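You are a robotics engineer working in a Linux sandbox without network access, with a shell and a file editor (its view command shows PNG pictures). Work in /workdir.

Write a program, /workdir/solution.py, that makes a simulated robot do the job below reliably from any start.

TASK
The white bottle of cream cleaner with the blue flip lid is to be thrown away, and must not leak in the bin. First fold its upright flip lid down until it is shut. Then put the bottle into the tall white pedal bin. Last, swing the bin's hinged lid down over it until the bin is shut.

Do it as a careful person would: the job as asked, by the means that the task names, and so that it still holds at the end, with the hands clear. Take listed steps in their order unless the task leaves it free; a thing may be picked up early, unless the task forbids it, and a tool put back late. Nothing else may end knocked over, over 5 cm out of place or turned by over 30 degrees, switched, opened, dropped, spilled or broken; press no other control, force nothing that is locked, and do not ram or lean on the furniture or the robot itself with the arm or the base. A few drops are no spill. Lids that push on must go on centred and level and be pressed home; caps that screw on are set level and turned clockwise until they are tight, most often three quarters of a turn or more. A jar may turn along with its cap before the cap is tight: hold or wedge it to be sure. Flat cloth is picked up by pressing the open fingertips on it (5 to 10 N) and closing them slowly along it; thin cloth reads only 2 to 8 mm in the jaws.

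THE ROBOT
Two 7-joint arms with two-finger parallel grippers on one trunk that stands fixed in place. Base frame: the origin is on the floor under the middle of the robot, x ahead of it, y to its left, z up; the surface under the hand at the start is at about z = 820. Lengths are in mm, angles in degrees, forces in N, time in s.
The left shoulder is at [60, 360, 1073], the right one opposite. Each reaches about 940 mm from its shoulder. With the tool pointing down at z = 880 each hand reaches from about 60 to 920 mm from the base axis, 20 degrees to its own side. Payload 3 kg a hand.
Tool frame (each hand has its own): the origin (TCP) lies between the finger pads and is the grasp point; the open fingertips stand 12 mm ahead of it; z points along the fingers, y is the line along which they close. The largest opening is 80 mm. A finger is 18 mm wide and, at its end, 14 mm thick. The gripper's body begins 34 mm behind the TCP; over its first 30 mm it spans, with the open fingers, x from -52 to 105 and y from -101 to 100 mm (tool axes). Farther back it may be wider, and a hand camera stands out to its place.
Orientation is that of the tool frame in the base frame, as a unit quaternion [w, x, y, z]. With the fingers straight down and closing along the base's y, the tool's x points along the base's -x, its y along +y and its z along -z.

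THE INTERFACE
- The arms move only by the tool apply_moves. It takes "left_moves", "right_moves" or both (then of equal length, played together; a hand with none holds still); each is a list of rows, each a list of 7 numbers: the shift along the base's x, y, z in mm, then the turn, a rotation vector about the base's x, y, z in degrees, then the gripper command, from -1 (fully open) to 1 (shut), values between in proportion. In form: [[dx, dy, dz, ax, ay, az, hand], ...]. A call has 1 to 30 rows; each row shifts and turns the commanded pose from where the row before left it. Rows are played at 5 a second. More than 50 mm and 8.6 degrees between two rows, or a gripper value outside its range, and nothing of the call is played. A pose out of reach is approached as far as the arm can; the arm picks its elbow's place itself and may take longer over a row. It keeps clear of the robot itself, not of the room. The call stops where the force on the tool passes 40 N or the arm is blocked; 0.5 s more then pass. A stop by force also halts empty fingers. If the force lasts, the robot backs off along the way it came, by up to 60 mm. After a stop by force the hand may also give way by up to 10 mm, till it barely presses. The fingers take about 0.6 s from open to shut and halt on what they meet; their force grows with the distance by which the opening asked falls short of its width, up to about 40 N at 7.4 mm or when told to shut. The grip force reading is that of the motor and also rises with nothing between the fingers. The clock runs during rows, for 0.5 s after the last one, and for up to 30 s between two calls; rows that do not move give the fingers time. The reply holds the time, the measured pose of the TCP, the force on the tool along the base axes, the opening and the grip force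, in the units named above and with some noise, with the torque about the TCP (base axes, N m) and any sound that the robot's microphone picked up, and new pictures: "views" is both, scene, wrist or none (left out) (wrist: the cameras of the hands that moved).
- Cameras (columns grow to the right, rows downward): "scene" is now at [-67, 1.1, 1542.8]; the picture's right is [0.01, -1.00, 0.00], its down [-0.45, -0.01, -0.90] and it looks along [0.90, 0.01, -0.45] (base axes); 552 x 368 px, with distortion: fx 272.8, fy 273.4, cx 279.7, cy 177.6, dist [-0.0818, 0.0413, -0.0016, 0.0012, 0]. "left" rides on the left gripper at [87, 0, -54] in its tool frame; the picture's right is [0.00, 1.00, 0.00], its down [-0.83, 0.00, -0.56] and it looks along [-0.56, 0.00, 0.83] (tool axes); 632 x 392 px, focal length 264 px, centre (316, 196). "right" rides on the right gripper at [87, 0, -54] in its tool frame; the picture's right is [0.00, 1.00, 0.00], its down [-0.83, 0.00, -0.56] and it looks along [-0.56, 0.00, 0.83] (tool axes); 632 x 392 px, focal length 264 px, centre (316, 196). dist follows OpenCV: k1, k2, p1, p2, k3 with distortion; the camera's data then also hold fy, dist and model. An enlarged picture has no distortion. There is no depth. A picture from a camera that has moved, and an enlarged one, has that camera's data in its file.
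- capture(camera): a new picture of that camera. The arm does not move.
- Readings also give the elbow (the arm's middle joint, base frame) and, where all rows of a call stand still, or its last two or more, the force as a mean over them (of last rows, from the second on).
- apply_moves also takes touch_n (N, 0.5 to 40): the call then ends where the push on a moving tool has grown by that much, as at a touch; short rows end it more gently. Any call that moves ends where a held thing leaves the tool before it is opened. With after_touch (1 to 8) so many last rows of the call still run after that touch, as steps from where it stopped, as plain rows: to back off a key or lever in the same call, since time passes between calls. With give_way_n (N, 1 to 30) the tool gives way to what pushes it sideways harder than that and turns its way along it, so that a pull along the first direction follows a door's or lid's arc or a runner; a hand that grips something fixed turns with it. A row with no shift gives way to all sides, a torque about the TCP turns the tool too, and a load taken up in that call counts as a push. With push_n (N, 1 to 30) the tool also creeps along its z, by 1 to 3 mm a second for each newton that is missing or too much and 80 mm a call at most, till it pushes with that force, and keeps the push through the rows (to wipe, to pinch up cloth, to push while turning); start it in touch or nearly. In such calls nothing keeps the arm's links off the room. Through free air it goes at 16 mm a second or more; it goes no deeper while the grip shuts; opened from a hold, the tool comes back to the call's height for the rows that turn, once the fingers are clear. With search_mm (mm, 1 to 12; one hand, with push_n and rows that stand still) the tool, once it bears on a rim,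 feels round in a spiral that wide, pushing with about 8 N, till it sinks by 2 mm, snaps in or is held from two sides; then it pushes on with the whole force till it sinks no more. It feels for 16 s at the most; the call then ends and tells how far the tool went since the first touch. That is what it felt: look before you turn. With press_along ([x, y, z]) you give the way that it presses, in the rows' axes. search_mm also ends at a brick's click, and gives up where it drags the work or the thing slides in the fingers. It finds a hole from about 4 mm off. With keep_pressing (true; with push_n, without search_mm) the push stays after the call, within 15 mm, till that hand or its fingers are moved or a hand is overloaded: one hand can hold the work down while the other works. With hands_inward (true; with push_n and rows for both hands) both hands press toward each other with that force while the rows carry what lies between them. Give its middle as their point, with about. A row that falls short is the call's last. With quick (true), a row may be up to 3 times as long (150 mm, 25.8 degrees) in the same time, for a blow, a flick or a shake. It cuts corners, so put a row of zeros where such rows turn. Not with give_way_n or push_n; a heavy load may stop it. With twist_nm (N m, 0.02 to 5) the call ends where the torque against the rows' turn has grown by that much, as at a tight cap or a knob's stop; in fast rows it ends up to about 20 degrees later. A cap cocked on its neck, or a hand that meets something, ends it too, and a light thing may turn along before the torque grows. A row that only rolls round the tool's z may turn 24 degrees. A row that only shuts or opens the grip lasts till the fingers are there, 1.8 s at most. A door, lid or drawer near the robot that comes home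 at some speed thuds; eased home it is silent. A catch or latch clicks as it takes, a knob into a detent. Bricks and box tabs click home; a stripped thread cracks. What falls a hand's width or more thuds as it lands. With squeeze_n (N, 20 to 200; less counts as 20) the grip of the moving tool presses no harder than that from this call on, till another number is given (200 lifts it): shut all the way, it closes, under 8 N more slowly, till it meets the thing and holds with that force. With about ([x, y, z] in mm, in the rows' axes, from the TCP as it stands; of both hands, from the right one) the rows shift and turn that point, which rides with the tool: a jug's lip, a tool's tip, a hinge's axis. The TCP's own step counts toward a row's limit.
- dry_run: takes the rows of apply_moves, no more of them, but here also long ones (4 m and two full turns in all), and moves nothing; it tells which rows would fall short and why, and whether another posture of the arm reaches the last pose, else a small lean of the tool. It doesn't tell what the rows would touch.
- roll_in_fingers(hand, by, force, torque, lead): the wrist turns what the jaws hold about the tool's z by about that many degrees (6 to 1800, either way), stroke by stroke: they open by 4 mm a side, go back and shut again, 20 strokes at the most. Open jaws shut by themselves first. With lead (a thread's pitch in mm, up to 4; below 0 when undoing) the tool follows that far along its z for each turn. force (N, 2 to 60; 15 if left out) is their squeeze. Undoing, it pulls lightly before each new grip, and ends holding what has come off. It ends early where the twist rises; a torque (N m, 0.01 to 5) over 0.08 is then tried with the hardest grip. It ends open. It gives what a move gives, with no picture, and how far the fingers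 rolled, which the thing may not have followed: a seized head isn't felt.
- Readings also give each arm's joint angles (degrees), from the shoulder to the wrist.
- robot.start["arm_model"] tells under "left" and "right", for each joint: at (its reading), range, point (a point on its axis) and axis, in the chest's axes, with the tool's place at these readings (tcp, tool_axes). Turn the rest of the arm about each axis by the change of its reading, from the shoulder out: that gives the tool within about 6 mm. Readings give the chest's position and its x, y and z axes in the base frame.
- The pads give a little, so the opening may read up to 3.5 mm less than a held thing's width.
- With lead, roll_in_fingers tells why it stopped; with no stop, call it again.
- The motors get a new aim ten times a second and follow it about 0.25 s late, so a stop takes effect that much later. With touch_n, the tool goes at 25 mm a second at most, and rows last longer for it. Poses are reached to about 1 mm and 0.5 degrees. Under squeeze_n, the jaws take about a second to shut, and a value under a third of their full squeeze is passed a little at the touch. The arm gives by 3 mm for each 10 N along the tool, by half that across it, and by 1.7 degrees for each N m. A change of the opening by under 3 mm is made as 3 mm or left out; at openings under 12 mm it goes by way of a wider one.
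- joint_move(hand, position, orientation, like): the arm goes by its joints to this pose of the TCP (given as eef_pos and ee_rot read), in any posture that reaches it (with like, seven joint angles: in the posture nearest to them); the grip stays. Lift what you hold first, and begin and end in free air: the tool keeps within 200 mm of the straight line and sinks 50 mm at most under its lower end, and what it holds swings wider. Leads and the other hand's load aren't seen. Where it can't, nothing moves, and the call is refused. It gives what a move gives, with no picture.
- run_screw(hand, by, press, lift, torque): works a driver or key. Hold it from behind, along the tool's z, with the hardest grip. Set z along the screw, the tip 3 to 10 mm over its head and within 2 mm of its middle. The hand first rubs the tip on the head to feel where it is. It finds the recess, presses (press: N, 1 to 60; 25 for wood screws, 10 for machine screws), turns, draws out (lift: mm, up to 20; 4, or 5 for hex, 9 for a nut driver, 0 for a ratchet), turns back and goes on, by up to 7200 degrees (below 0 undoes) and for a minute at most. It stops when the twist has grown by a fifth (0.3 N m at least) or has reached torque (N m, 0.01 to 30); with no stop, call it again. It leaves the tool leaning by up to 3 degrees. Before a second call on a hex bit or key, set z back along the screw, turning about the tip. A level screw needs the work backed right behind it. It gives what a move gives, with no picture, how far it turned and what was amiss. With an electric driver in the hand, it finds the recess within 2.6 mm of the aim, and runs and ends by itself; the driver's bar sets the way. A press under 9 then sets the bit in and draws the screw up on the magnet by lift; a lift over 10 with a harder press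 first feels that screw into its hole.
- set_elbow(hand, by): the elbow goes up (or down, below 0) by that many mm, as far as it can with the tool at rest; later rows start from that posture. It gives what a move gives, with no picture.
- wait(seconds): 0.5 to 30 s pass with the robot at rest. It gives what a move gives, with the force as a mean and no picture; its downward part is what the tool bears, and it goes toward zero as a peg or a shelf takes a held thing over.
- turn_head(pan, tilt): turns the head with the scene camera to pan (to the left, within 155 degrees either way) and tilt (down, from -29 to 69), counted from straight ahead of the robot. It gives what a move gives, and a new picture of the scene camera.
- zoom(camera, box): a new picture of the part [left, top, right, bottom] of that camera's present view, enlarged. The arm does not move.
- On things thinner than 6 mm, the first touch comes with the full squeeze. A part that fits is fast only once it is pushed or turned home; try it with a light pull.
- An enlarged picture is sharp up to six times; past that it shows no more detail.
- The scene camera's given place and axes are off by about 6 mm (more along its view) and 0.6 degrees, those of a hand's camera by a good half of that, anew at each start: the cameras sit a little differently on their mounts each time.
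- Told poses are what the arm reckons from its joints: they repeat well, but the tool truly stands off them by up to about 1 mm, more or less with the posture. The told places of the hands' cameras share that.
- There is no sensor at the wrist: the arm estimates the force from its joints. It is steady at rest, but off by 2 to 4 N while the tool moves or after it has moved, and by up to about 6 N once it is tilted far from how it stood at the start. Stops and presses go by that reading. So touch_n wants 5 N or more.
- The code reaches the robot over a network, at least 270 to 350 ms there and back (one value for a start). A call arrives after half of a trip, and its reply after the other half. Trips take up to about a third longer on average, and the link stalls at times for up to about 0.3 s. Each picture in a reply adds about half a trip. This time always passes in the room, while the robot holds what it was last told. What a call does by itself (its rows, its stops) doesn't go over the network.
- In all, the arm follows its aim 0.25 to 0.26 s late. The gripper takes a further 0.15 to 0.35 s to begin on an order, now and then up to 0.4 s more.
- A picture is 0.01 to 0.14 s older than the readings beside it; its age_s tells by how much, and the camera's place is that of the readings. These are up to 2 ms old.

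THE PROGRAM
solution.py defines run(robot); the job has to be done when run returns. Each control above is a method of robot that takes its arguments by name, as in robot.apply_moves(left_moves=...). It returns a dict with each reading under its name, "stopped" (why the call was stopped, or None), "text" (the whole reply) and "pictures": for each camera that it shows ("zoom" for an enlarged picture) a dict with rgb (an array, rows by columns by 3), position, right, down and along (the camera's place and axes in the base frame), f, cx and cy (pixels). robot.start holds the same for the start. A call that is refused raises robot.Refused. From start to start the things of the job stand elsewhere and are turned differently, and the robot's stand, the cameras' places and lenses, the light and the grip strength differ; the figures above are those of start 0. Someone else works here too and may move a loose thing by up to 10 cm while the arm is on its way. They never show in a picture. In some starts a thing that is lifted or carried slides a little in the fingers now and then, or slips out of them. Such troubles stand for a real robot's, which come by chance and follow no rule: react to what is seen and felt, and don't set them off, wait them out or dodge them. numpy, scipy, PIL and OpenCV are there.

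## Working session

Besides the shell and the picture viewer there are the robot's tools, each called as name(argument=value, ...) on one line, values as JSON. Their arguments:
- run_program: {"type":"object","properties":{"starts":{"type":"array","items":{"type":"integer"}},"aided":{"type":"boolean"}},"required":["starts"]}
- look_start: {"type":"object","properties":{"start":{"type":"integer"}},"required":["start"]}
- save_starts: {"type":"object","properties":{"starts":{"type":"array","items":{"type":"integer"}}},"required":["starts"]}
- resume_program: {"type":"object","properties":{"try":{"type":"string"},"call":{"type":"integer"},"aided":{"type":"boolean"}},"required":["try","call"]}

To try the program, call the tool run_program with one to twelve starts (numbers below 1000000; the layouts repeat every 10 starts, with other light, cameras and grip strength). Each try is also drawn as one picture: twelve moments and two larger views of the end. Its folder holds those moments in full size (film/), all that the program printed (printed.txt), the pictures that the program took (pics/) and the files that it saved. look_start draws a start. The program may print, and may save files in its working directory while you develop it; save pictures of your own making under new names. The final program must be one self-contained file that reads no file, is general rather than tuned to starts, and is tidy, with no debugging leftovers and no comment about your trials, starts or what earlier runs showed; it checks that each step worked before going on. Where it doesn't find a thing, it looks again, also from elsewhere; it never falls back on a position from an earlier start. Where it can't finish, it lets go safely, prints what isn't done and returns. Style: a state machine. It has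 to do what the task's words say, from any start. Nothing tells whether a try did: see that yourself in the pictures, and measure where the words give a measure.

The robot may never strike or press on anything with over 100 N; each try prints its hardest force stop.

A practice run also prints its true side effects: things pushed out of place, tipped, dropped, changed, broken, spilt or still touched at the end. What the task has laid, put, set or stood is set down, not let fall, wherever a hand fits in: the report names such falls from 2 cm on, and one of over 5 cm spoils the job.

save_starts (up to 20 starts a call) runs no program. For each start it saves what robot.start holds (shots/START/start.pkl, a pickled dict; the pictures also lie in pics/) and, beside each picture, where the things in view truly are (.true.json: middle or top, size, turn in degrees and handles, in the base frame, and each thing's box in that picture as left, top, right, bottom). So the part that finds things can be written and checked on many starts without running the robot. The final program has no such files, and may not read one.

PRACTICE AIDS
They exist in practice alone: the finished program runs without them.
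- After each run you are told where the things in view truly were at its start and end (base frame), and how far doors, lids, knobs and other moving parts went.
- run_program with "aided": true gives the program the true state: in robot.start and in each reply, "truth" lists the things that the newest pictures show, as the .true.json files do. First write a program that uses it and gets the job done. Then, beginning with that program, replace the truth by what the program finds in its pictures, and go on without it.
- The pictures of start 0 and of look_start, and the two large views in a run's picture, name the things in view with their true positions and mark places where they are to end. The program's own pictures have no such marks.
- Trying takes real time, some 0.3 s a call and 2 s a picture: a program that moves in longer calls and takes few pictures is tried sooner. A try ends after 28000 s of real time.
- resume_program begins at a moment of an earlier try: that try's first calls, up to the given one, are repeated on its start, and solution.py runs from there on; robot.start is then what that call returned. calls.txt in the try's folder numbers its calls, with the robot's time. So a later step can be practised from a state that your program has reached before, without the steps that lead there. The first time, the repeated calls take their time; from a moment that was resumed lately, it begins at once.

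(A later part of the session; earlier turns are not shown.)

```bash
cd /workdir/dev; ls -la; wc -l p1_base.py p2_vision.py p3_plan.py p4_job.py d_log.py; cat p1_base.py
```

```text
total 184
drwxr-xr-x 2 agent agent  4096 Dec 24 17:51 .
drwxr-xr-x 7 agent agent  4096 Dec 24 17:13 ..
-rw-r--r-- 1 agent agent   846 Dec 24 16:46 chk1.py
-rw-r--r-- 1 agent agent  3447 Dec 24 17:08 d_log.py
-rw-r--r-- 1 agent agent   639 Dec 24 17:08 d_truth.py
-rw-r--r-- 1 agent agent  1242 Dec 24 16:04 e1.py
-rw-r--r-- 1 agent agent   573 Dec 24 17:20 e10.py
-rw-r--r-- 1 agent agent   746 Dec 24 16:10 e2.py
-rw-r--r-- 1 agent agent   569 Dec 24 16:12 e3.py
-rw-r--r-- 1 agent agent   928 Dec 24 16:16 e4.py
-rw-r--r-- 1 agent agent   573 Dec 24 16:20 e5.py
-rw-r--r-- 1 agent agent  1456 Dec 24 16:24 e6.py
-rw-r--r-- 1 agent agent  1307 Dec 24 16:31 e7.py
-rw-r--r-- 1 agent agent  1751 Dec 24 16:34 e8.py
-rw-r--r-- 1 agent agent   555 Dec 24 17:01 e9.py
-rw-r--r-- 1 agent agent  1706 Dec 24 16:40 fitik.py
-rwxr-xr-x 1 agent agent    61 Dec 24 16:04 mk.sh
-rw-r--r-- 1 agent agent 10596 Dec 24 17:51 p1_base.py
-rw-r--r-- 1 agent agent 16295 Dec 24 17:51 p2_vision.py
-rw-r--r-- 1 agent agent 18296 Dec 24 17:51 p3_plan.py
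-rw-r--r-- 1 agent agent 18236 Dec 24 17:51 p4_job.py
-rw-r--r-- 1 agent agent 13821 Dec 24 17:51 p4_old.py
-rw-r--r-- 1 agent agent   794 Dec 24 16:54 t2.py
-rw-r--r-- 1 agent agent  1127 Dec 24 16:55 t3.py
-rw-r--r-- 1 agent agent   755 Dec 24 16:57 t4.py
-rw-r--r-- 1 agent agent   454 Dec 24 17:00 t5.py
-rw-r--r-- 1 agent agent  2063 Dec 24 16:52 tplan.py
-rw-r--r-- 1 agent agent  2420 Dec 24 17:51 vlib.py
-rw-r--r-- 1 agent agent  3902 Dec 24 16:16 xlib.py
  255 p1_base.py
  315 p2_vision.py
  356 p3_plan.py
  380 p4_job.py
   55 d_log.py
 1361 total
"""Shut the cleaner's flip lid, stand the bottle in the pedal bin and shut the bin.

The file has four parts: geometry (the arms and the things), vision, path planning, and
the job itself, which is a state machine. Lengths are in mm and angles in degrees.
"""
from contextlib import suppress
from dataclasses import dataclass, replace

import cv2
import numpy as np
from scipy import ndimage, optimize
from scipy.spatial.transform import Rotation

# ======================================================================================
# Geometry
# ======================================================================================

UP = np.array([0.0, 0.0, 1.0])
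TOOL_DOWN = np.diag([-1.0, 1.0, -1.0])
SIDE = {"left": 1, "right": -1}
OTHER = {"left": "right", "right": "left"}
COUNTER_Z = 820.0

# The bottle. Heights count from its foot.
CAP_RADIUS = 20.0
CAP_BOTTOM = 189.0
CAP_TOP = 205.0
FLIP_PIVOT = 207.0
FLIP_THICKNESS = 8.5
GRIP_HEIGHT = 194.5

# The bin. Heights count from its foot, distances on its lid from the hinge.
BIN_RADIUS = 127.0
BIN_INNER_RADIUS = 114.5
BIN_FLOOR = 24.0
BIN_RIM = 345.0
BIN_PIVOT = 349.0
HINGE_OFFSET = 125.0
LID_RADIUS = 125.0
LID_OPEN = 94.0
TAB_END = 272.0
TAB_HALF_WIDTH = 35.0
TAB_THICKNESS = 5.0


def unit(v):
    return v / np.linalg.norm(v, axis=-1, keepdims=True)


def length(v):
    return np.linalg.norm(v, axis=-1)


def wrap(angle):
    return (angle + 180.0) % 360.0 - 180.0


def heading(angle):
    """Level unit vectors of the given bearings."""
    a = np.radians(angle)
    return np.stack([np.cos(a), np.sin(a), 0.0 * a], axis=-1)


def bearing(v):
    return np.degrees(np.arctan2(v[..., 1], v[..., 0]))


def turn(rotvec):
    """Rotation matrices of rotation vectors of any leading shape."""
    rotvec = np.asarray(rotvec, float)
    flat = Rotation.from_rotvec(rotvec.reshape(-1, 3), degrees=True).as_matrix()
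    return flat.reshape(rotvec.shape + (3,))


def make_pose(position, yaw, tilt=0.0):
    """A pose is [x, y, z, yaw, lean about x, lean about y], counted from 'fingers down'.

    The leans are a rotation vector in the yawed frame. A tilt turns the hand about the
    line of its jaws, so that the fingers point along the bearing yaw.
    """
    position = np.asarray(position, float)
    parts = [position[..., 0], position[..., 1], position[..., 2], yaw, 0.0, -np.asarray(tilt)]
    return np.stack(np.broadcast_arrays(*parts), axis=-1)


def pose_axes(pose):
    lean = np.concatenate([pose[..., 4:], 0.0 * pose[..., :1]], axis=-1)
    return turn(pose[..., 3:4] * UP) @ turn(lean) @ TOOL_DOWN


def pose_of(position, axes):
    """The pose of a tool frame that is given by its origin and rotation matrix."""
    rotation = axes @ TOOL_DOWN
    up = rotation[..., 2, :]
    across = np.cross(up, UP)
    angle = np.degrees(np.arctan2(length(across), up[..., 2]))
    lean = across * (angle / np.maximum(length(across), 1e-9))[..., None]
    yaw = bearing((rotation @ turn(-lean))[..., :, 0])
    return np.concatenate([position, yaw[..., None], lean[..., :2]], axis=-1)


def shifted(pose, offset):
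    offset = np.asarray(offset, float)
    return pose + np.concatenate([offset, 0.0 * offset], axis=-1)


def box_distance(*gaps):
    """Signed distance to a box, from how far a point lies outside it on each axis."""
    gaps = np.broadcast_arrays(*gaps)
    outside = np.sqrt(sum(np.maximum(g, 0.0) ** 2 for g in gaps))
    return outside + np.minimum(np.maximum.reduce(gaps), 0.0)


@dataclass
class Bottle:
    """foot: middle of its base. facing: bearing from the flip lid's hinge to its tab."""
    foot: np.ndarray
    facing: float
    flip: float

    DISC = 18.85 * heading(np.arange(0.0, 360.0, 18.0))

    @property
    def cap(self):
        return self.foot + CAP_TOP * UP

    def blue_parts(self):
        """The corners of three convex bodies: the cap, the flip lid and its tab."""
        (c, s, _), (cf, sf, _) = heading(np.array([self.facing, self.flip]))
        axes = np.array([[c, s, 0.0], [-s, c, 0.0], UP])
        flipped = np.array([[cf, 0.0, sf], [0.0, 1.0, 0.0], [-sf, 0.0, cf]])
        cap = np.vstack([self.DISC + z * UP for z in (190.8, 204.1)])
        lid = np.vstack([self.DISC + [CAP_RADIUS, 0.0, n] for n in (-1.2, 6.8)])
        tab = np.array([(x, y, n) for x in (30.0, 42.4) for y in (-5.9, 5.9) for n in (0.8, 2.1)])
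        hinged = [part @ flipped + [-CAP_RADIUS, 0.0, FLIP_PIVOT] for part in (lid, tab)]
        return [self.foot + part @ axes for part in [cap] + hinged]

    def distance(self, points):
        rel = points - self.foot
        return box_distance(length(rel[..., :2]) - 48.0, rel[..., 2] - FLIP_PIVOT - 44.0)


@dataclass
class Bin:
    """foot: middle of its base. hinge: bearing of the lid's hinge. lid: how far it is open."""
    foot: np.ndarray
    hinge: float
    lid: float

    @property
    def pivot(self):
        return self.foot + HINGE_OFFSET * heading(self.hinge) + BIN_PIVOT * UP

    def holds(self, point):
        return length((point - self.foot)[:2]) < BIN_INNER_RADIUS

    def lid_axes(self, lid=None):
        """Columns: from the hinge to the tab, along the hinge, out of the lid's top."""
        angle = np.radians(self.lid if lid is None else lid)[..., None]
        front = -heading(self.hinge)
        along = front * np.cos(angle) + UP * np.sin(angle)
        normal = UP * np.cos(angle) - front * np.sin(angle)
        return np.stack([along, np.cross(normal, along), normal], axis=-1)

    def on_lid(self, local, lid=None):
        return self.pivot + np.asarray(local, float) @ self.lid_axes(lid).T

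    def distance(self, points, lid=None, with_tab=True):
        rel = points - self.foot
        middle, half = (BIN_RADIUS + BIN_INNER_RADIUS) / 2, (BIN_RADIUS - BIN_INNER_RADIUS) / 2
        back, across = rel @ heading(self.hinge), rel @ heading(self.hinge + 90.0)
        parts = [box_distance(abs(np.hypot(back, across) - middle) - half, rel[..., 2] - BIN_PIVOT),
                 box_distance(abs(back + 155.0) - 32.0, abs(across) - 45.0, rel[..., 2] - 50.0)]
        r, a, n = np.moveaxis((points - self.pivot) @ self.lid_axes(lid), -1, 0)
        radius = np.hypot(r - LID_RADIUS, a)
        parts += [box_distance(radius - reach, n - top, -3.0 - n)
                  for reach, top in ((LID_RADIUS, 13.0), (105.0, 25.0), (65.0, 34.0))]
        if with_tab:
            parts.append(box_distance(abs(r - TAB_END + 15.0) - 15.0, abs(a) - TAB_HALF_WIDTH,
                                      abs(n - TAB_THICKNESS / 2) - TAB_THICKNESS / 2))
        return np.minimum.reduce(parts)


class Chain:
    """One arm's kinematics, and its body as spheres. Works on many postures at once."""

    # Centre in the tool frame and radius: palm, gripper body, what stands out from it, wrist.
    HAND = ([(x, y, -47, 14) for x in (-11, 11) for y in (-88, -62, -37, -12, 12, 37, 62, 88)]
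            + [(0, y, -84, 29) for y in (-72, -36, 0, 36, 72)]
            + [(90, 0, -60, 19), (58, 0, -86, 14), (-37, 0, -69, 23), (0, -68, -126, 28), (0, 68, -126, 28)]
            + [(0, 0, z, 47) for z in (-125, -165, -207, -245)])

    def __init__(self, start, hand):
        model = start["arm_model"][hand]
        origin, chest = np.array(start["chest position"]), np.array(start["chest axes"])
        self.zero = np.radians(model["at"])
        self.low, self.high = np.radians(model["range"]).T
        self.points = origin + np.array(model["point"]) @ chest
        self.axes = unit(np.array(model["axis"]) @ chest)
        self.skew = np.array([np.cross(np.eye(3), axis) for axis in self.axes])
        self.tcp = origin + np.array(model["tcp"]) @ chest
        self.tool = (np.array(model["tool_axes"]) @ chest).T
        self.shoulder = self.points[0]

        shoulder, upper, elbow, wrist = self.points[[0, 2, 3, 5]]
        back = self.axes[4] * np.sign(self.axes[4] @ (elbow - wrist))
        inward = -SIDE[hand] * self.axes[5] * np.sign(self.axes[5][1])
        links = {
            2: [(shoulder + (upper - shoulder) * k, 64) for k in (0.4, 0.6, 0.8)],
            3: [(elbow + self.axes[3] * k, 62) for k in (-50, 0, 50)],
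            4: [(wrist + back * b + inward * i, r) for b, i, r in
                ((340, 0, 60), (285, 0, 58), (230, 0, 56), (180, 48, 48), (120, 82, 38),
                 (60, 90, 38), (0, 82, 50))],
            5: [(wrist, 50), (wrist + inward * 35, 52),
                ((wrist + self.tcp - 207 * self.tool[:, 2]) / 2, 48)],
            6: [(self.tcp + self.tool @ s[:3], s[3]) for s in self.HAND]}
        self.spheres = {i: np.array([c for c, _ in link]) for i, link in links.items()}
        self.radii = np.array([r for link in links.values() for _, r in link], float)

    def frames(self, q):
        """Rotation and shift of each link from where it stood at the start."""
        rotation, shift = np.tile(np.eye(3), (len(q), 1, 1)), np.zeros((len(q), 3))
        frames = []
        for i, skew in enumerate(self.skew):
            angle = (q[:, i] - self.zero[i])[:, None, None]
            step = np.eye(3) + np.sin(angle) * skew + (1 - np.cos(angle)) * (skew @ skew)
            shift = shift + (rotation @ (self.points[i] - step @ self.points[i])[..., None])[..., 0]
            rotation = rotation @ step
            frames.append((rotation, shift))
        return frames

    def body(self, q):
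        frames = self.frames(q)
        return np.concatenate([centres @ frames[i][0].swapaxes(1, 2) + frames[i][1][:, None]
                               for i, centres in self.spheres.items()], axis=1)

    def follow(self, q, position, axes):
        """The posture that the least joint motion gives at a pose, and what it falls short by."""
        for _ in range(3):
            frames = self.frames(q)
            rotation, shift = frames[-1]
            tcp = rotation @ self.tcp + shift
            twist = 0.5 * np.cross(rotation @ self.tool, axes, axis=1).sum(axis=2)
            error = np.concatenate([position - tcp, 300.0 * twist], axis=1)
            if length(error).max() < 1.0:
                break
            axis = np.stack([r @ a for (r, _), a in zip(frames, self.axes)], axis=1)
            point = np.stack([r @ p + s for (r, s), p in zip(frames, self.points)], axis=1)
            jacobian = np.concatenate([np.cross(axis, tcp[:, None] - point), 300.0 * axis], axis=2)
            normal = jacobian.swapaxes(1, 2) @ jacobian + 30.0 * np.eye(6)
            step = (jacobian @ np.linalg.solve(normal, error[..., None]))[..., 0]
            q = np.clip(q + np.clip(step, -0.25, 0.25), self.low, self.high)
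        return q, length(error)
```

```bash
cd /workdir/dev; cat p3_plan.py
```

```text
# ======================================================================================
# Path planning
# ======================================================================================

OPEN, SHUT, TAB_GAP = 80.0, 0.0, 38.0
TIP_CORNERS = np.array([(x, y, 12.0) for x in (-9.0, 9.0) for y in (-14.0, 14.0)])


def rest_pose(hand):
    return make_pose([300.0, 430.0 * SIDE[hand], 1300.0], 0.0)


def leaning(position, yaw, lean_x, lean_y):
    return make_pose(position, yaw) + np.stack([0.0 * yaw] * 4 + [lean_x, lean_y], axis=-1)


def backed(pose, distance):
    """The pose drawn back along the fingers."""
    return shifted(pose, -np.asarray(distance)[..., None] * pose_axes(pose)[..., 2])


@dataclass
class Room:
    """What an arm has to keep clear of. other: spheres [x, y, z, r] round the other arm."""
    bin: Bin
    bottle: Bottle
    other: np.ndarray

    def distance(self, points, floor):
        """To the robot itself, and to the walls, shelves and clutter that a counter has."""
        x, y, z = np.moveaxis(points, -1, 0)
        behind = x - self.bin.foot[0]
        other = length(points[..., None, :] - self.other[:, :3]) - self.other[:, 3]
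        return np.minimum.reduce([
            z - floor, 345.0 - behind, 650.0 - abs(y), other.min(axis=-1),
            box_distance(260.0 - behind, 1500.0 - z), np.hypot(x + 80.0, y) - 100.0])


@dataclass
class Leg:
    """A stretch of a plan: close-set poses, the room that is left at each, the last posture."""
    poses: np.ndarray
    room: np.ndarray
    q: np.ndarray

    @staticmethod
    def joined(legs):
        return Leg(np.vstack([legs[0].poses[:1]] + [leg.poses[1:] for leg in legs]),
                   np.concatenate([leg.room for leg in legs]), legs[-1].q)

    def back_from(self, pose):
        """The way from a pose on this leg back to its beginning."""
        count = max(1, length(self.poses - pose).argmin())
        return Leg(self.poses[count::-1], self.room[:count][::-1], None)


@dataclass
class Plan:
    hand: str
    legs: dict
    cost: float
    fault: float
    settings: np.ndarray = None

    @property
    def feasible(self):
        return self.fault < 0.5

    @property
    def rank(self):
        return self.cost + 30.0 * self.fault


class Trial:
    """Many candidate moves of one arm, played through in thought.

    fault adds up what makes a move impossible, cost what makes it less good.
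    """

    def __init__(self, planner, count):
        self.chain, self.room, self.hand = planner.chain, planner.room, planner.hand
        self.q, self.pose = np.tile(planner.q, (count, 1)), np.tile(planner.pose, (count, 1))
        self.cost, self.fault, self.legs = np.zeros(count), np.zeros(count), {}
        self.load = None

    def plan(self, i):
        legs = {name: Leg(leg.poses[i], leg.room[i], leg.q[i]) for name, leg in self.legs.items()}
        return Plan(self.hand, legs, self.cost[i], self.fault[i])

    def pick_up(self, foot, facing):
        """From here on the bottle rides with the tool, as spheres."""
        offsets = np.array([heading(facing + 90.0) * side + UP * z for z, sides in
                            ((18, (-19, 0, 19)), (65, (-19, 19)), (120, (-19, 19))) for side in sides])
        self.load = ((foot - self.pose[:, :3])[:, None] + offsets) @ pose_axes(self.pose)

    def clearance(self, axes, jaws, near, lid):
        """How far the arm, the fingers and the load are from everything but what is near."""
        def placed(local):
            return self.pose[:, None, :3] + local @ axes.swapaxes(1, 2)

        fingers = [(x, side * (jaws / 2 + 7.0), z)
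                   for x in (-3.0, 3.0) for side in (-1, 1) for z in (5.0, -10.0, -25.0)]
        points = np.concatenate([self.chain.body(self.q), placed(np.array(fingers))], axis=1)
        radii = np.concatenate([self.chain.radii, np.full(len(fingers), 7.0)])
        floor = COUNTER_Z + (-20.0 if near == "counter" else 135.0)
        gaps = np.minimum(self.room.distance(points, floor),
                          self.room.bin.distance(points, lid, with_tab=near != "tab"))
        if self.room.bottle and self.load is None and near not in ("bottle", "counter"):
            gaps = np.minimum(gaps, self.room.bottle.distance(points))
        gap = (gaps - radii).min(axis=1)
        if self.load is not None:
            gap = np.minimum(gap, self.room.bin.distance(placed(self.load)).min(axis=1) - 24.0)
        return gap

    def judge_posture(self, short):
        """How many degrees are left to the joints' stops and to the stretched elbow."""
        spare = np.degrees(np.minimum(self.q - self.chain.low, self.chain.high - self.q))
        stretch = 2.0 * (np.degrees(abs(self.q[:, 3])) - 34.0)
        return np.minimum(spare.min(axis=1), stretch) - np.maximum(short - 3.0, 0.0)

    def jump(self, goal, jaws=OPEN):
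        """Get to a pose without asking what is in the way: a route is found afterwards."""
        start = self.pose
        for k in np.linspace(0.0, 1.0, 9)[1:]:
            self.pose = start + k * (goal - start)
            self.q, _ = self.chain.follow(self.q, self.pose[:, :3], pose_axes(self.pose))
        self.cost += 0.004 * length((goal - start)[:, :3]) + 0.02 * length((goal - start)[:, 3:])
        self.go("start", [goal], need=10.0, want=25.0, jaws=jaws, near="bottle")

    def go(self, name, goals, need, want, jaws=OPEN, near=None, lids=None, step=30.0):
        """Follow straight lines through the goals. need and want are clearances."""
        poses, rooms, spare = [self.pose], [], []
        for i, goal in enumerate(goals):
            start = self.pose
            size = np.maximum(length((goal - start)[:, :3]) / step, length((goal - start)[:, 3:]) / 12.0)
            count = max(1, int(np.ceil(np.percentile(size, 85))))
            self.cost += 0.004 * step * size
            for k in np.arange(1, count + 1) / count:
                self.pose = start + k * (goal - start)
                axes = pose_axes(self.pose)
                self.q, short = self.chain.follow(self.q, self.pose[:, :3], axes)
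                lid = None if lids is None else lids[i] + k * (lids[i + 1] - lids[i])
                poses.append(self.pose)
                rooms.append(self.clearance(axes, jaws, near, lid))
                spare.append(self.judge_posture(short))
        room, spare = np.min(rooms, axis=0), np.min(spare, axis=0)
        self.fault += np.maximum(need - room, 0.0) + np.maximum(5.0 - spare, 0.0)
        self.cost += 20.0 * np.clip((want - room) / (want - need), 0.0, 1.0) ** 2
        self.cost += 10.0 * np.clip((25.0 - spare) / 20.0, 0.0, 1.0) ** 2
        self.legs[name] = Leg(np.stack(poses, axis=1), np.stack(rooms, axis=1), self.q)


class Planner:
    """Finds the moves of one arm by trying many and varying the best."""

    def __init__(self, hand, chain, q, pose, room, rng):
        self.hand, self.chain, self.q, self.pose, self.room, self.rng = hand, chain, q, pose, room, rng

    def search(self, build, ranges, rounds=5, size=160, guess=None):
        low, high = np.array(ranges, float).T
        samples = self.rng.uniform(low, high, (2 * size, len(low)))
        if guess is not None:
            guess = np.clip(guess, low, high)
            samples[:size] = guess + (samples[:size] - guess) * self.rng.random((size, 1)) ** 2
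            samples[0] = guess
        for k in range(rounds):
            trial = Trial(self, len(samples))
            build(trial, *samples.T)
            order = np.argsort(trial.cost + 30.0 * trial.fault)
            elite = samples[order[:size // 10]]
            a, b, c = elite[(self.rng.random((3, size)) ** 2 * len(elite)).astype(int)]
            chance = self.rng.random(a.shape)
            children = np.where(chance > 0.7, b, a + 0.3 * (b - c))
            spread = (high - low) * 0.25 * 0.25 ** (k / rounds) * self.rng.random((size, 1))
            children += self.rng.normal(size=a.shape) * spread * (chance < 3.0 / len(low))
            samples = np.vstack([elite, np.clip(children, low, high)])
        return replace(trial.plan(order[0]), settings=elite[0])

    def outward(self, point):
        return bearing(point - self.chain.shoulder)

    def route(self, goal, jaws=OPEN, posture=None):
        """Through free air to a pose, by way of two points beside the straight line."""
        ends = Trial(self, 2)
        ends.pose = np.array([self.pose, goal])
        ends.q = np.array([self.q, self.q if posture is None else posture])
        tightest = ends.clearance(pose_axes(ends.pose), jaws, None, None).min()
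        need, want = min(12.0, tightest - 3.0), min(45.0, tightest + 5.0)

        def build(trial, *offsets):
            vias = [self.pose + k * (goal - self.pose) + np.stack(offset, axis=-1)
                    for k, offset in ((0.25, offsets[:6]), (0.75, offsets[6:]))]
            trial.go("route", vias + [np.broadcast_to(goal, trial.pose.shape)], need, want, jaws, step=45.0)
            if posture is not None:
                trial.cost += 0.3 * np.degrees(abs(trial.q - posture)).max(axis=1)

        direct = Trial(self, 1)
        build(direct, *np.zeros((12, 1)))
        if direct.fault[0] == 0.0 and direct.legs["route"].room.min() > want - 10.0:
            return direct.plan(0)
        ranges = [(-280, 120), (-250, 250), (-100, 250), (-50, 50), (-20, 20), (-30, 20)] * 2
        return self.search(build, ranges, guess=np.zeros(12))

    def view_of_bin(self, unlike=None):
        """A pose from which the hand's camera looks steeply down on the bin's rim."""
        target = self.room.bin.foot + BIN_RIM * UP
        back = heading(self.room.bin.hinge)

        def build(trial, yaw, lean_x, lean_y, distance):
            pose = leaning(target, yaw, lean_x, lean_y)
            axes = pose_axes(pose)
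            view = axes @ CAMERA_VIEW
            trial.jump(shifted(pose, -axes @ CAMERA_PLACE - view * distance[:, None]))
            trial.cost += 30.0 * (1.0 + view[:, 2]) + 0.03 * distance
            trial.cost += 0.5 * np.maximum(45.0 - trial.legs["start"].room[:, 0], 0.0)
            trial.fault += np.maximum(-distance * (view @ back) - 40.0, 0.0)
            if unlike is not None:
                trial.cost += 0.4 * np.maximum(90.0 - abs(yaw - unlike), 0.0)

        out = self.outward(target)
        return self.search(build, [(out - 110, out + 110), (-25, 25), (-30, 15), (235, 340)], rounds=4)

    def fold(self, bottle, guess=None):
        """Sweep the shut fingertips over the flip lid's hinge and bring them down on the lid."""
        facing = heading(bottle.facing)
        pivot = bottle.foot - CAP_RADIUS * facing + FLIP_PIVOT * UP
        wide_open = np.radians(np.arange(max(bottle.flip, 100.0), 99.0, -16.0))
        sweep = [(42.0 * np.cos(a) - 9.0 * np.sin(a), 30.0 * np.sin(a) + 9.0 * np.cos(a)) for a in wide_open]
        behind = (sweep[0][0] - 14.0, sweep[0][1])
        sweep += [(10.0, 28.0), (20.0, 26.0), (30.0, 20.0), (36.0, 15.0)]

        def build(trial, yaw, lean_x, lean_y):
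            pose = leaning(pivot, yaw, lean_x, lean_y)
            corners = TIP_CORNERS @ pose_axes(pose).swapaxes(1, 2)
            lead, drop = (corners @ facing).max(axis=1), -(corners @ UP).min(axis=1)

            def tip_at(ahead, height):
                return shifted(pose, np.outer(ahead - lead, facing) + np.outer(height + drop, UP))

            hover = backed(tip_at(32.0, 9.0), 85.0)
            trial.jump(hover)
            for name, goals in (("reach", [tip_at(behind[0], 62.0), tip_at(*behind)]),
                                ("sweep", [tip_at(*point) for point in sweep]),
                                ("press", [tip_at(38.0, FLIP_THICKNESS)]), ("leave", [hover])):
                trial.go(name, goals, need=4.0, want=18.0, jaws=SHUT, near="bottle")
            trial.cost += 0.02 * (lean_x ** 2 + lean_y ** 2)
            trial.cost += 2.0 * np.sin(np.radians(2.0 * (yaw - bottle.facing))) ** 2

        out = self.outward(pivot)
        return self.search(build, [(out - 140, out + 140), (-25, 25), (-32, 20)], guess=guess)

    @staticmethod
    def take(trial, foot, facing, yaw, tilt):
        """Come down on the cap and hold it, if possible with the jaws beside the flip lid's tab."""
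        grip = make_pose(foot + np.outer(GRIP_HEIGHT + 0.12 * abs(tilt), UP), yaw, tilt)
        trial.jump(backed(grip, 105.0))
        trial.go("reach", [grip], need=4.0, want=18.0, near="bottle")
        trial.cost += 8.0 * np.sin(np.radians(yaw - facing)) ** 8 + 0.01 * tilt ** 2
        trial.pick_up(foot, facing)
        return grip

    def carry(self, bottle, counter=None, guess=None, rounds=12):
        """Lift the bottle by its cap over the rim and lower it to the bin's floor.

        With a map of the counter, the search also picks the free spot to take the bottle from.
        """
        bin_ = self.room.bin
        over_rim = BIN_RIM + GRIP_HEIGHT

        def build(trial, spot_x, spot_y, yaw, tilt, lift, bend_x, bend_y, bend_z, side, wide, rise, top_yaw,
                  top_tilt, inward, top, end_yaw, entry_tilt, entry_x, entry_y, end_x, end_y):
            def at(offset, height, yaw, extra_tilt):
                return make_pose(bin_.foot + offset + np.outer(height, UP), yaw, tilt + extra_tilt)

            def near_middle(x, y):
                return (x + 1.2 * tilt)[:, None] * heading(end_yaw) + y[:, None] * heading(end_yaw + 90.0)

            foot = bottle.foot + np.stack([spot_x, spot_y, 0.0 * tilt], axis=-1)
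            if counter:
                trial.fault += counter.shortfall(bottle.foot, foot)
                trial.cost += 0.01 * length(foot - bottle.foot)
            grip = self.take(trial, foot, bottle.facing, yaw, tilt)
            lifted = shifted(grip, np.outer(lift, UP))
            outside = at(wide[:, None] * heading(side), over_rim + rise, top_yaw, top_tilt)
            bend = shifted((lifted + outside) / 2, np.stack([bend_x, bend_y, bend_z], axis=-1))
            inside = at(inward[:, None] * heading(side), over_rim + top, top_yaw, top_tilt)
            entry = at(near_middle(entry_x, entry_y), BIN_RIM - 5.0 + 0.0 * tilt, end_yaw, entry_tilt)
            end = at(near_middle(end_x, end_y), grip[:, 2] - bottle.foot[2] + BIN_FLOOR, end_yaw, 0.0)
            held = 2.0 * CAP_RADIUS
            trial.go("lift", [lifted], need=4.0, want=18.0, jaws=held)
            trial.go("over", [bend, outside, inside], need=8.0, want=24.0, jaws=held)
            trial.go("lower", [entry, end], need=4.0, want=13.0, jaws=held)
            trial.cost += 0.4 * np.maximum((bin_.foot - end[:, :3]) @ heading(bin_.hinge) - 15.0, 0.0)
            trial.cost += 0.02 * top_tilt ** 2 + 0.04 * np.maximum(120.0 - lift, 0.0)
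            trial.load = None
            trial.go("leave", [entry, backed(entry, 75.0)], need=2.0, want=6.0, near="bottle", step=60.0)

        reach, out = self.outward(bottle.foot), self.outward(bin_.foot)
        sides = [180.0, out + 180.0, bearing(bin_.foot - bottle.foot) + 180.0]
        shift = 320.0 if counter else 0.0
        return self.search(build, [
            (-shift / 2, shift / 2), (-shift, shift), (reach - 120, reach + 120), (-4, 16), (20, 250),
            (-170, 30), (-100, 100), (0, 110), (min(sides) - 10, max(sides) + 10), (150, 230), (0, 50),
            (out - 80, out + 80), (-3, 13), (20, 120), (15, 50), (out - 70, out + 70), (-8, 8),
            (-5, 25), (-5, 5), (-5, 25), (-5, 5)], rounds, guess=guess)

    def move_over(self, bottle, spot, guess=None):
        """Carry the bottle just above the counter to another spot."""
        def build(trial, yaw, tilt, twist):
            grip = self.take(trial, bottle.foot, bottle.facing, yaw, tilt)
            end = shifted(grip, spot - bottle.foot) + np.outer(twist, [0, 0, 0, 1, 0, 0])
            held = 2.0 * CAP_RADIUS
            trial.go("lift", [shifted(grip, 14.0 * UP)], need=4.0, want=18.0, jaws=held)
            trial.go("lower", [shifted(end, 14.0 * UP), end], need=6.0, want=18.0, jaws=held)
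            trial.load = None
            trial.go("leave", [backed(end, 105.0)], need=4.0, want=18.0, near="bottle")

        reach = self.outward(bottle.foot)
        return self.search(build, [(reach - 130, reach + 130), (-5, 35), (-70, 70)], guess=guess)

    def shut_bin(self):
        """Take the lid's tab between the parted jaws, from one side, and ease the lid down.

        The hand's direction is given in the lid's axes, for the start and the end of the swing.
        """
        bin_ = self.room.bin
        lids = np.append(np.linspace(bin_.lid, 8.0, 9), 0.0)

        def build(trial, side, *angles):
            side = np.where(side < 0, -1.0, 1.0)
            poses, ways_out = [], []
            for lid in lids:
                k = lid / bin_.lid
                entry, pitch, roll = (side * (k * a + (1 - k) * b) for a, b in zip(angles[:3], angles[3:]))
                out, top = heading(entry), np.outer(side, UP)
                axes = np.stack([np.cross(out, top), top, -out], axis=-1)
                axes = axes @ turn(np.outer(pitch, [1, 0, 0])) @ turn(np.outer(roll, UP))
                lower_pad = axes[..., 2] * 3.0 - axes[..., 1] * side[:, None] * TAB_GAP / 2
                place = [TAB_END - 4.5, 0.0, -12.0] + out * [0.0, 20.0, 0.0] - lower_pad
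                pose = pose_of(bin_.on_lid(place, lid), bin_.lid_axes(lid) @ axes)
                previous = poses[-1][:, 3] if poses else self.outward(bin_.pivot)
                pose[:, 3] = previous + wrap(pose[:, 3] - previous)
                poses.append(pose)
                ways_out.append(out @ bin_.lid_axes(lid).T)
            close = dict(need=2.0, want=7.0, jaws=TAB_GAP, near="tab")
            trial.jump(shifted(poses[0], 55.0 * ways_out[0]), jaws=TAB_GAP)
            trial.go("reach", poses[:1], step=15.0, **close)
            trial.go("swing", poses[1:-1], lids=lids, step=50.0, **close)
            trial.go("settle", poses[-1:], lids=lids[-2:], **close)
            clear = 40.0 * (ways_out[-1] - heading(bin_.hinge))
            trial.go("leave", [shifted(poses[-1], clear)], lids=[0.0, 0.0], **close)
            trial.cost += 0.006 * sum(a ** 2 for a in angles[1:3] + angles[4:])

        return self.search(build, [(-1, 1)] + [(-50, 95), (-32, 32), (-25, 25)] * 2, rounds=8)
```

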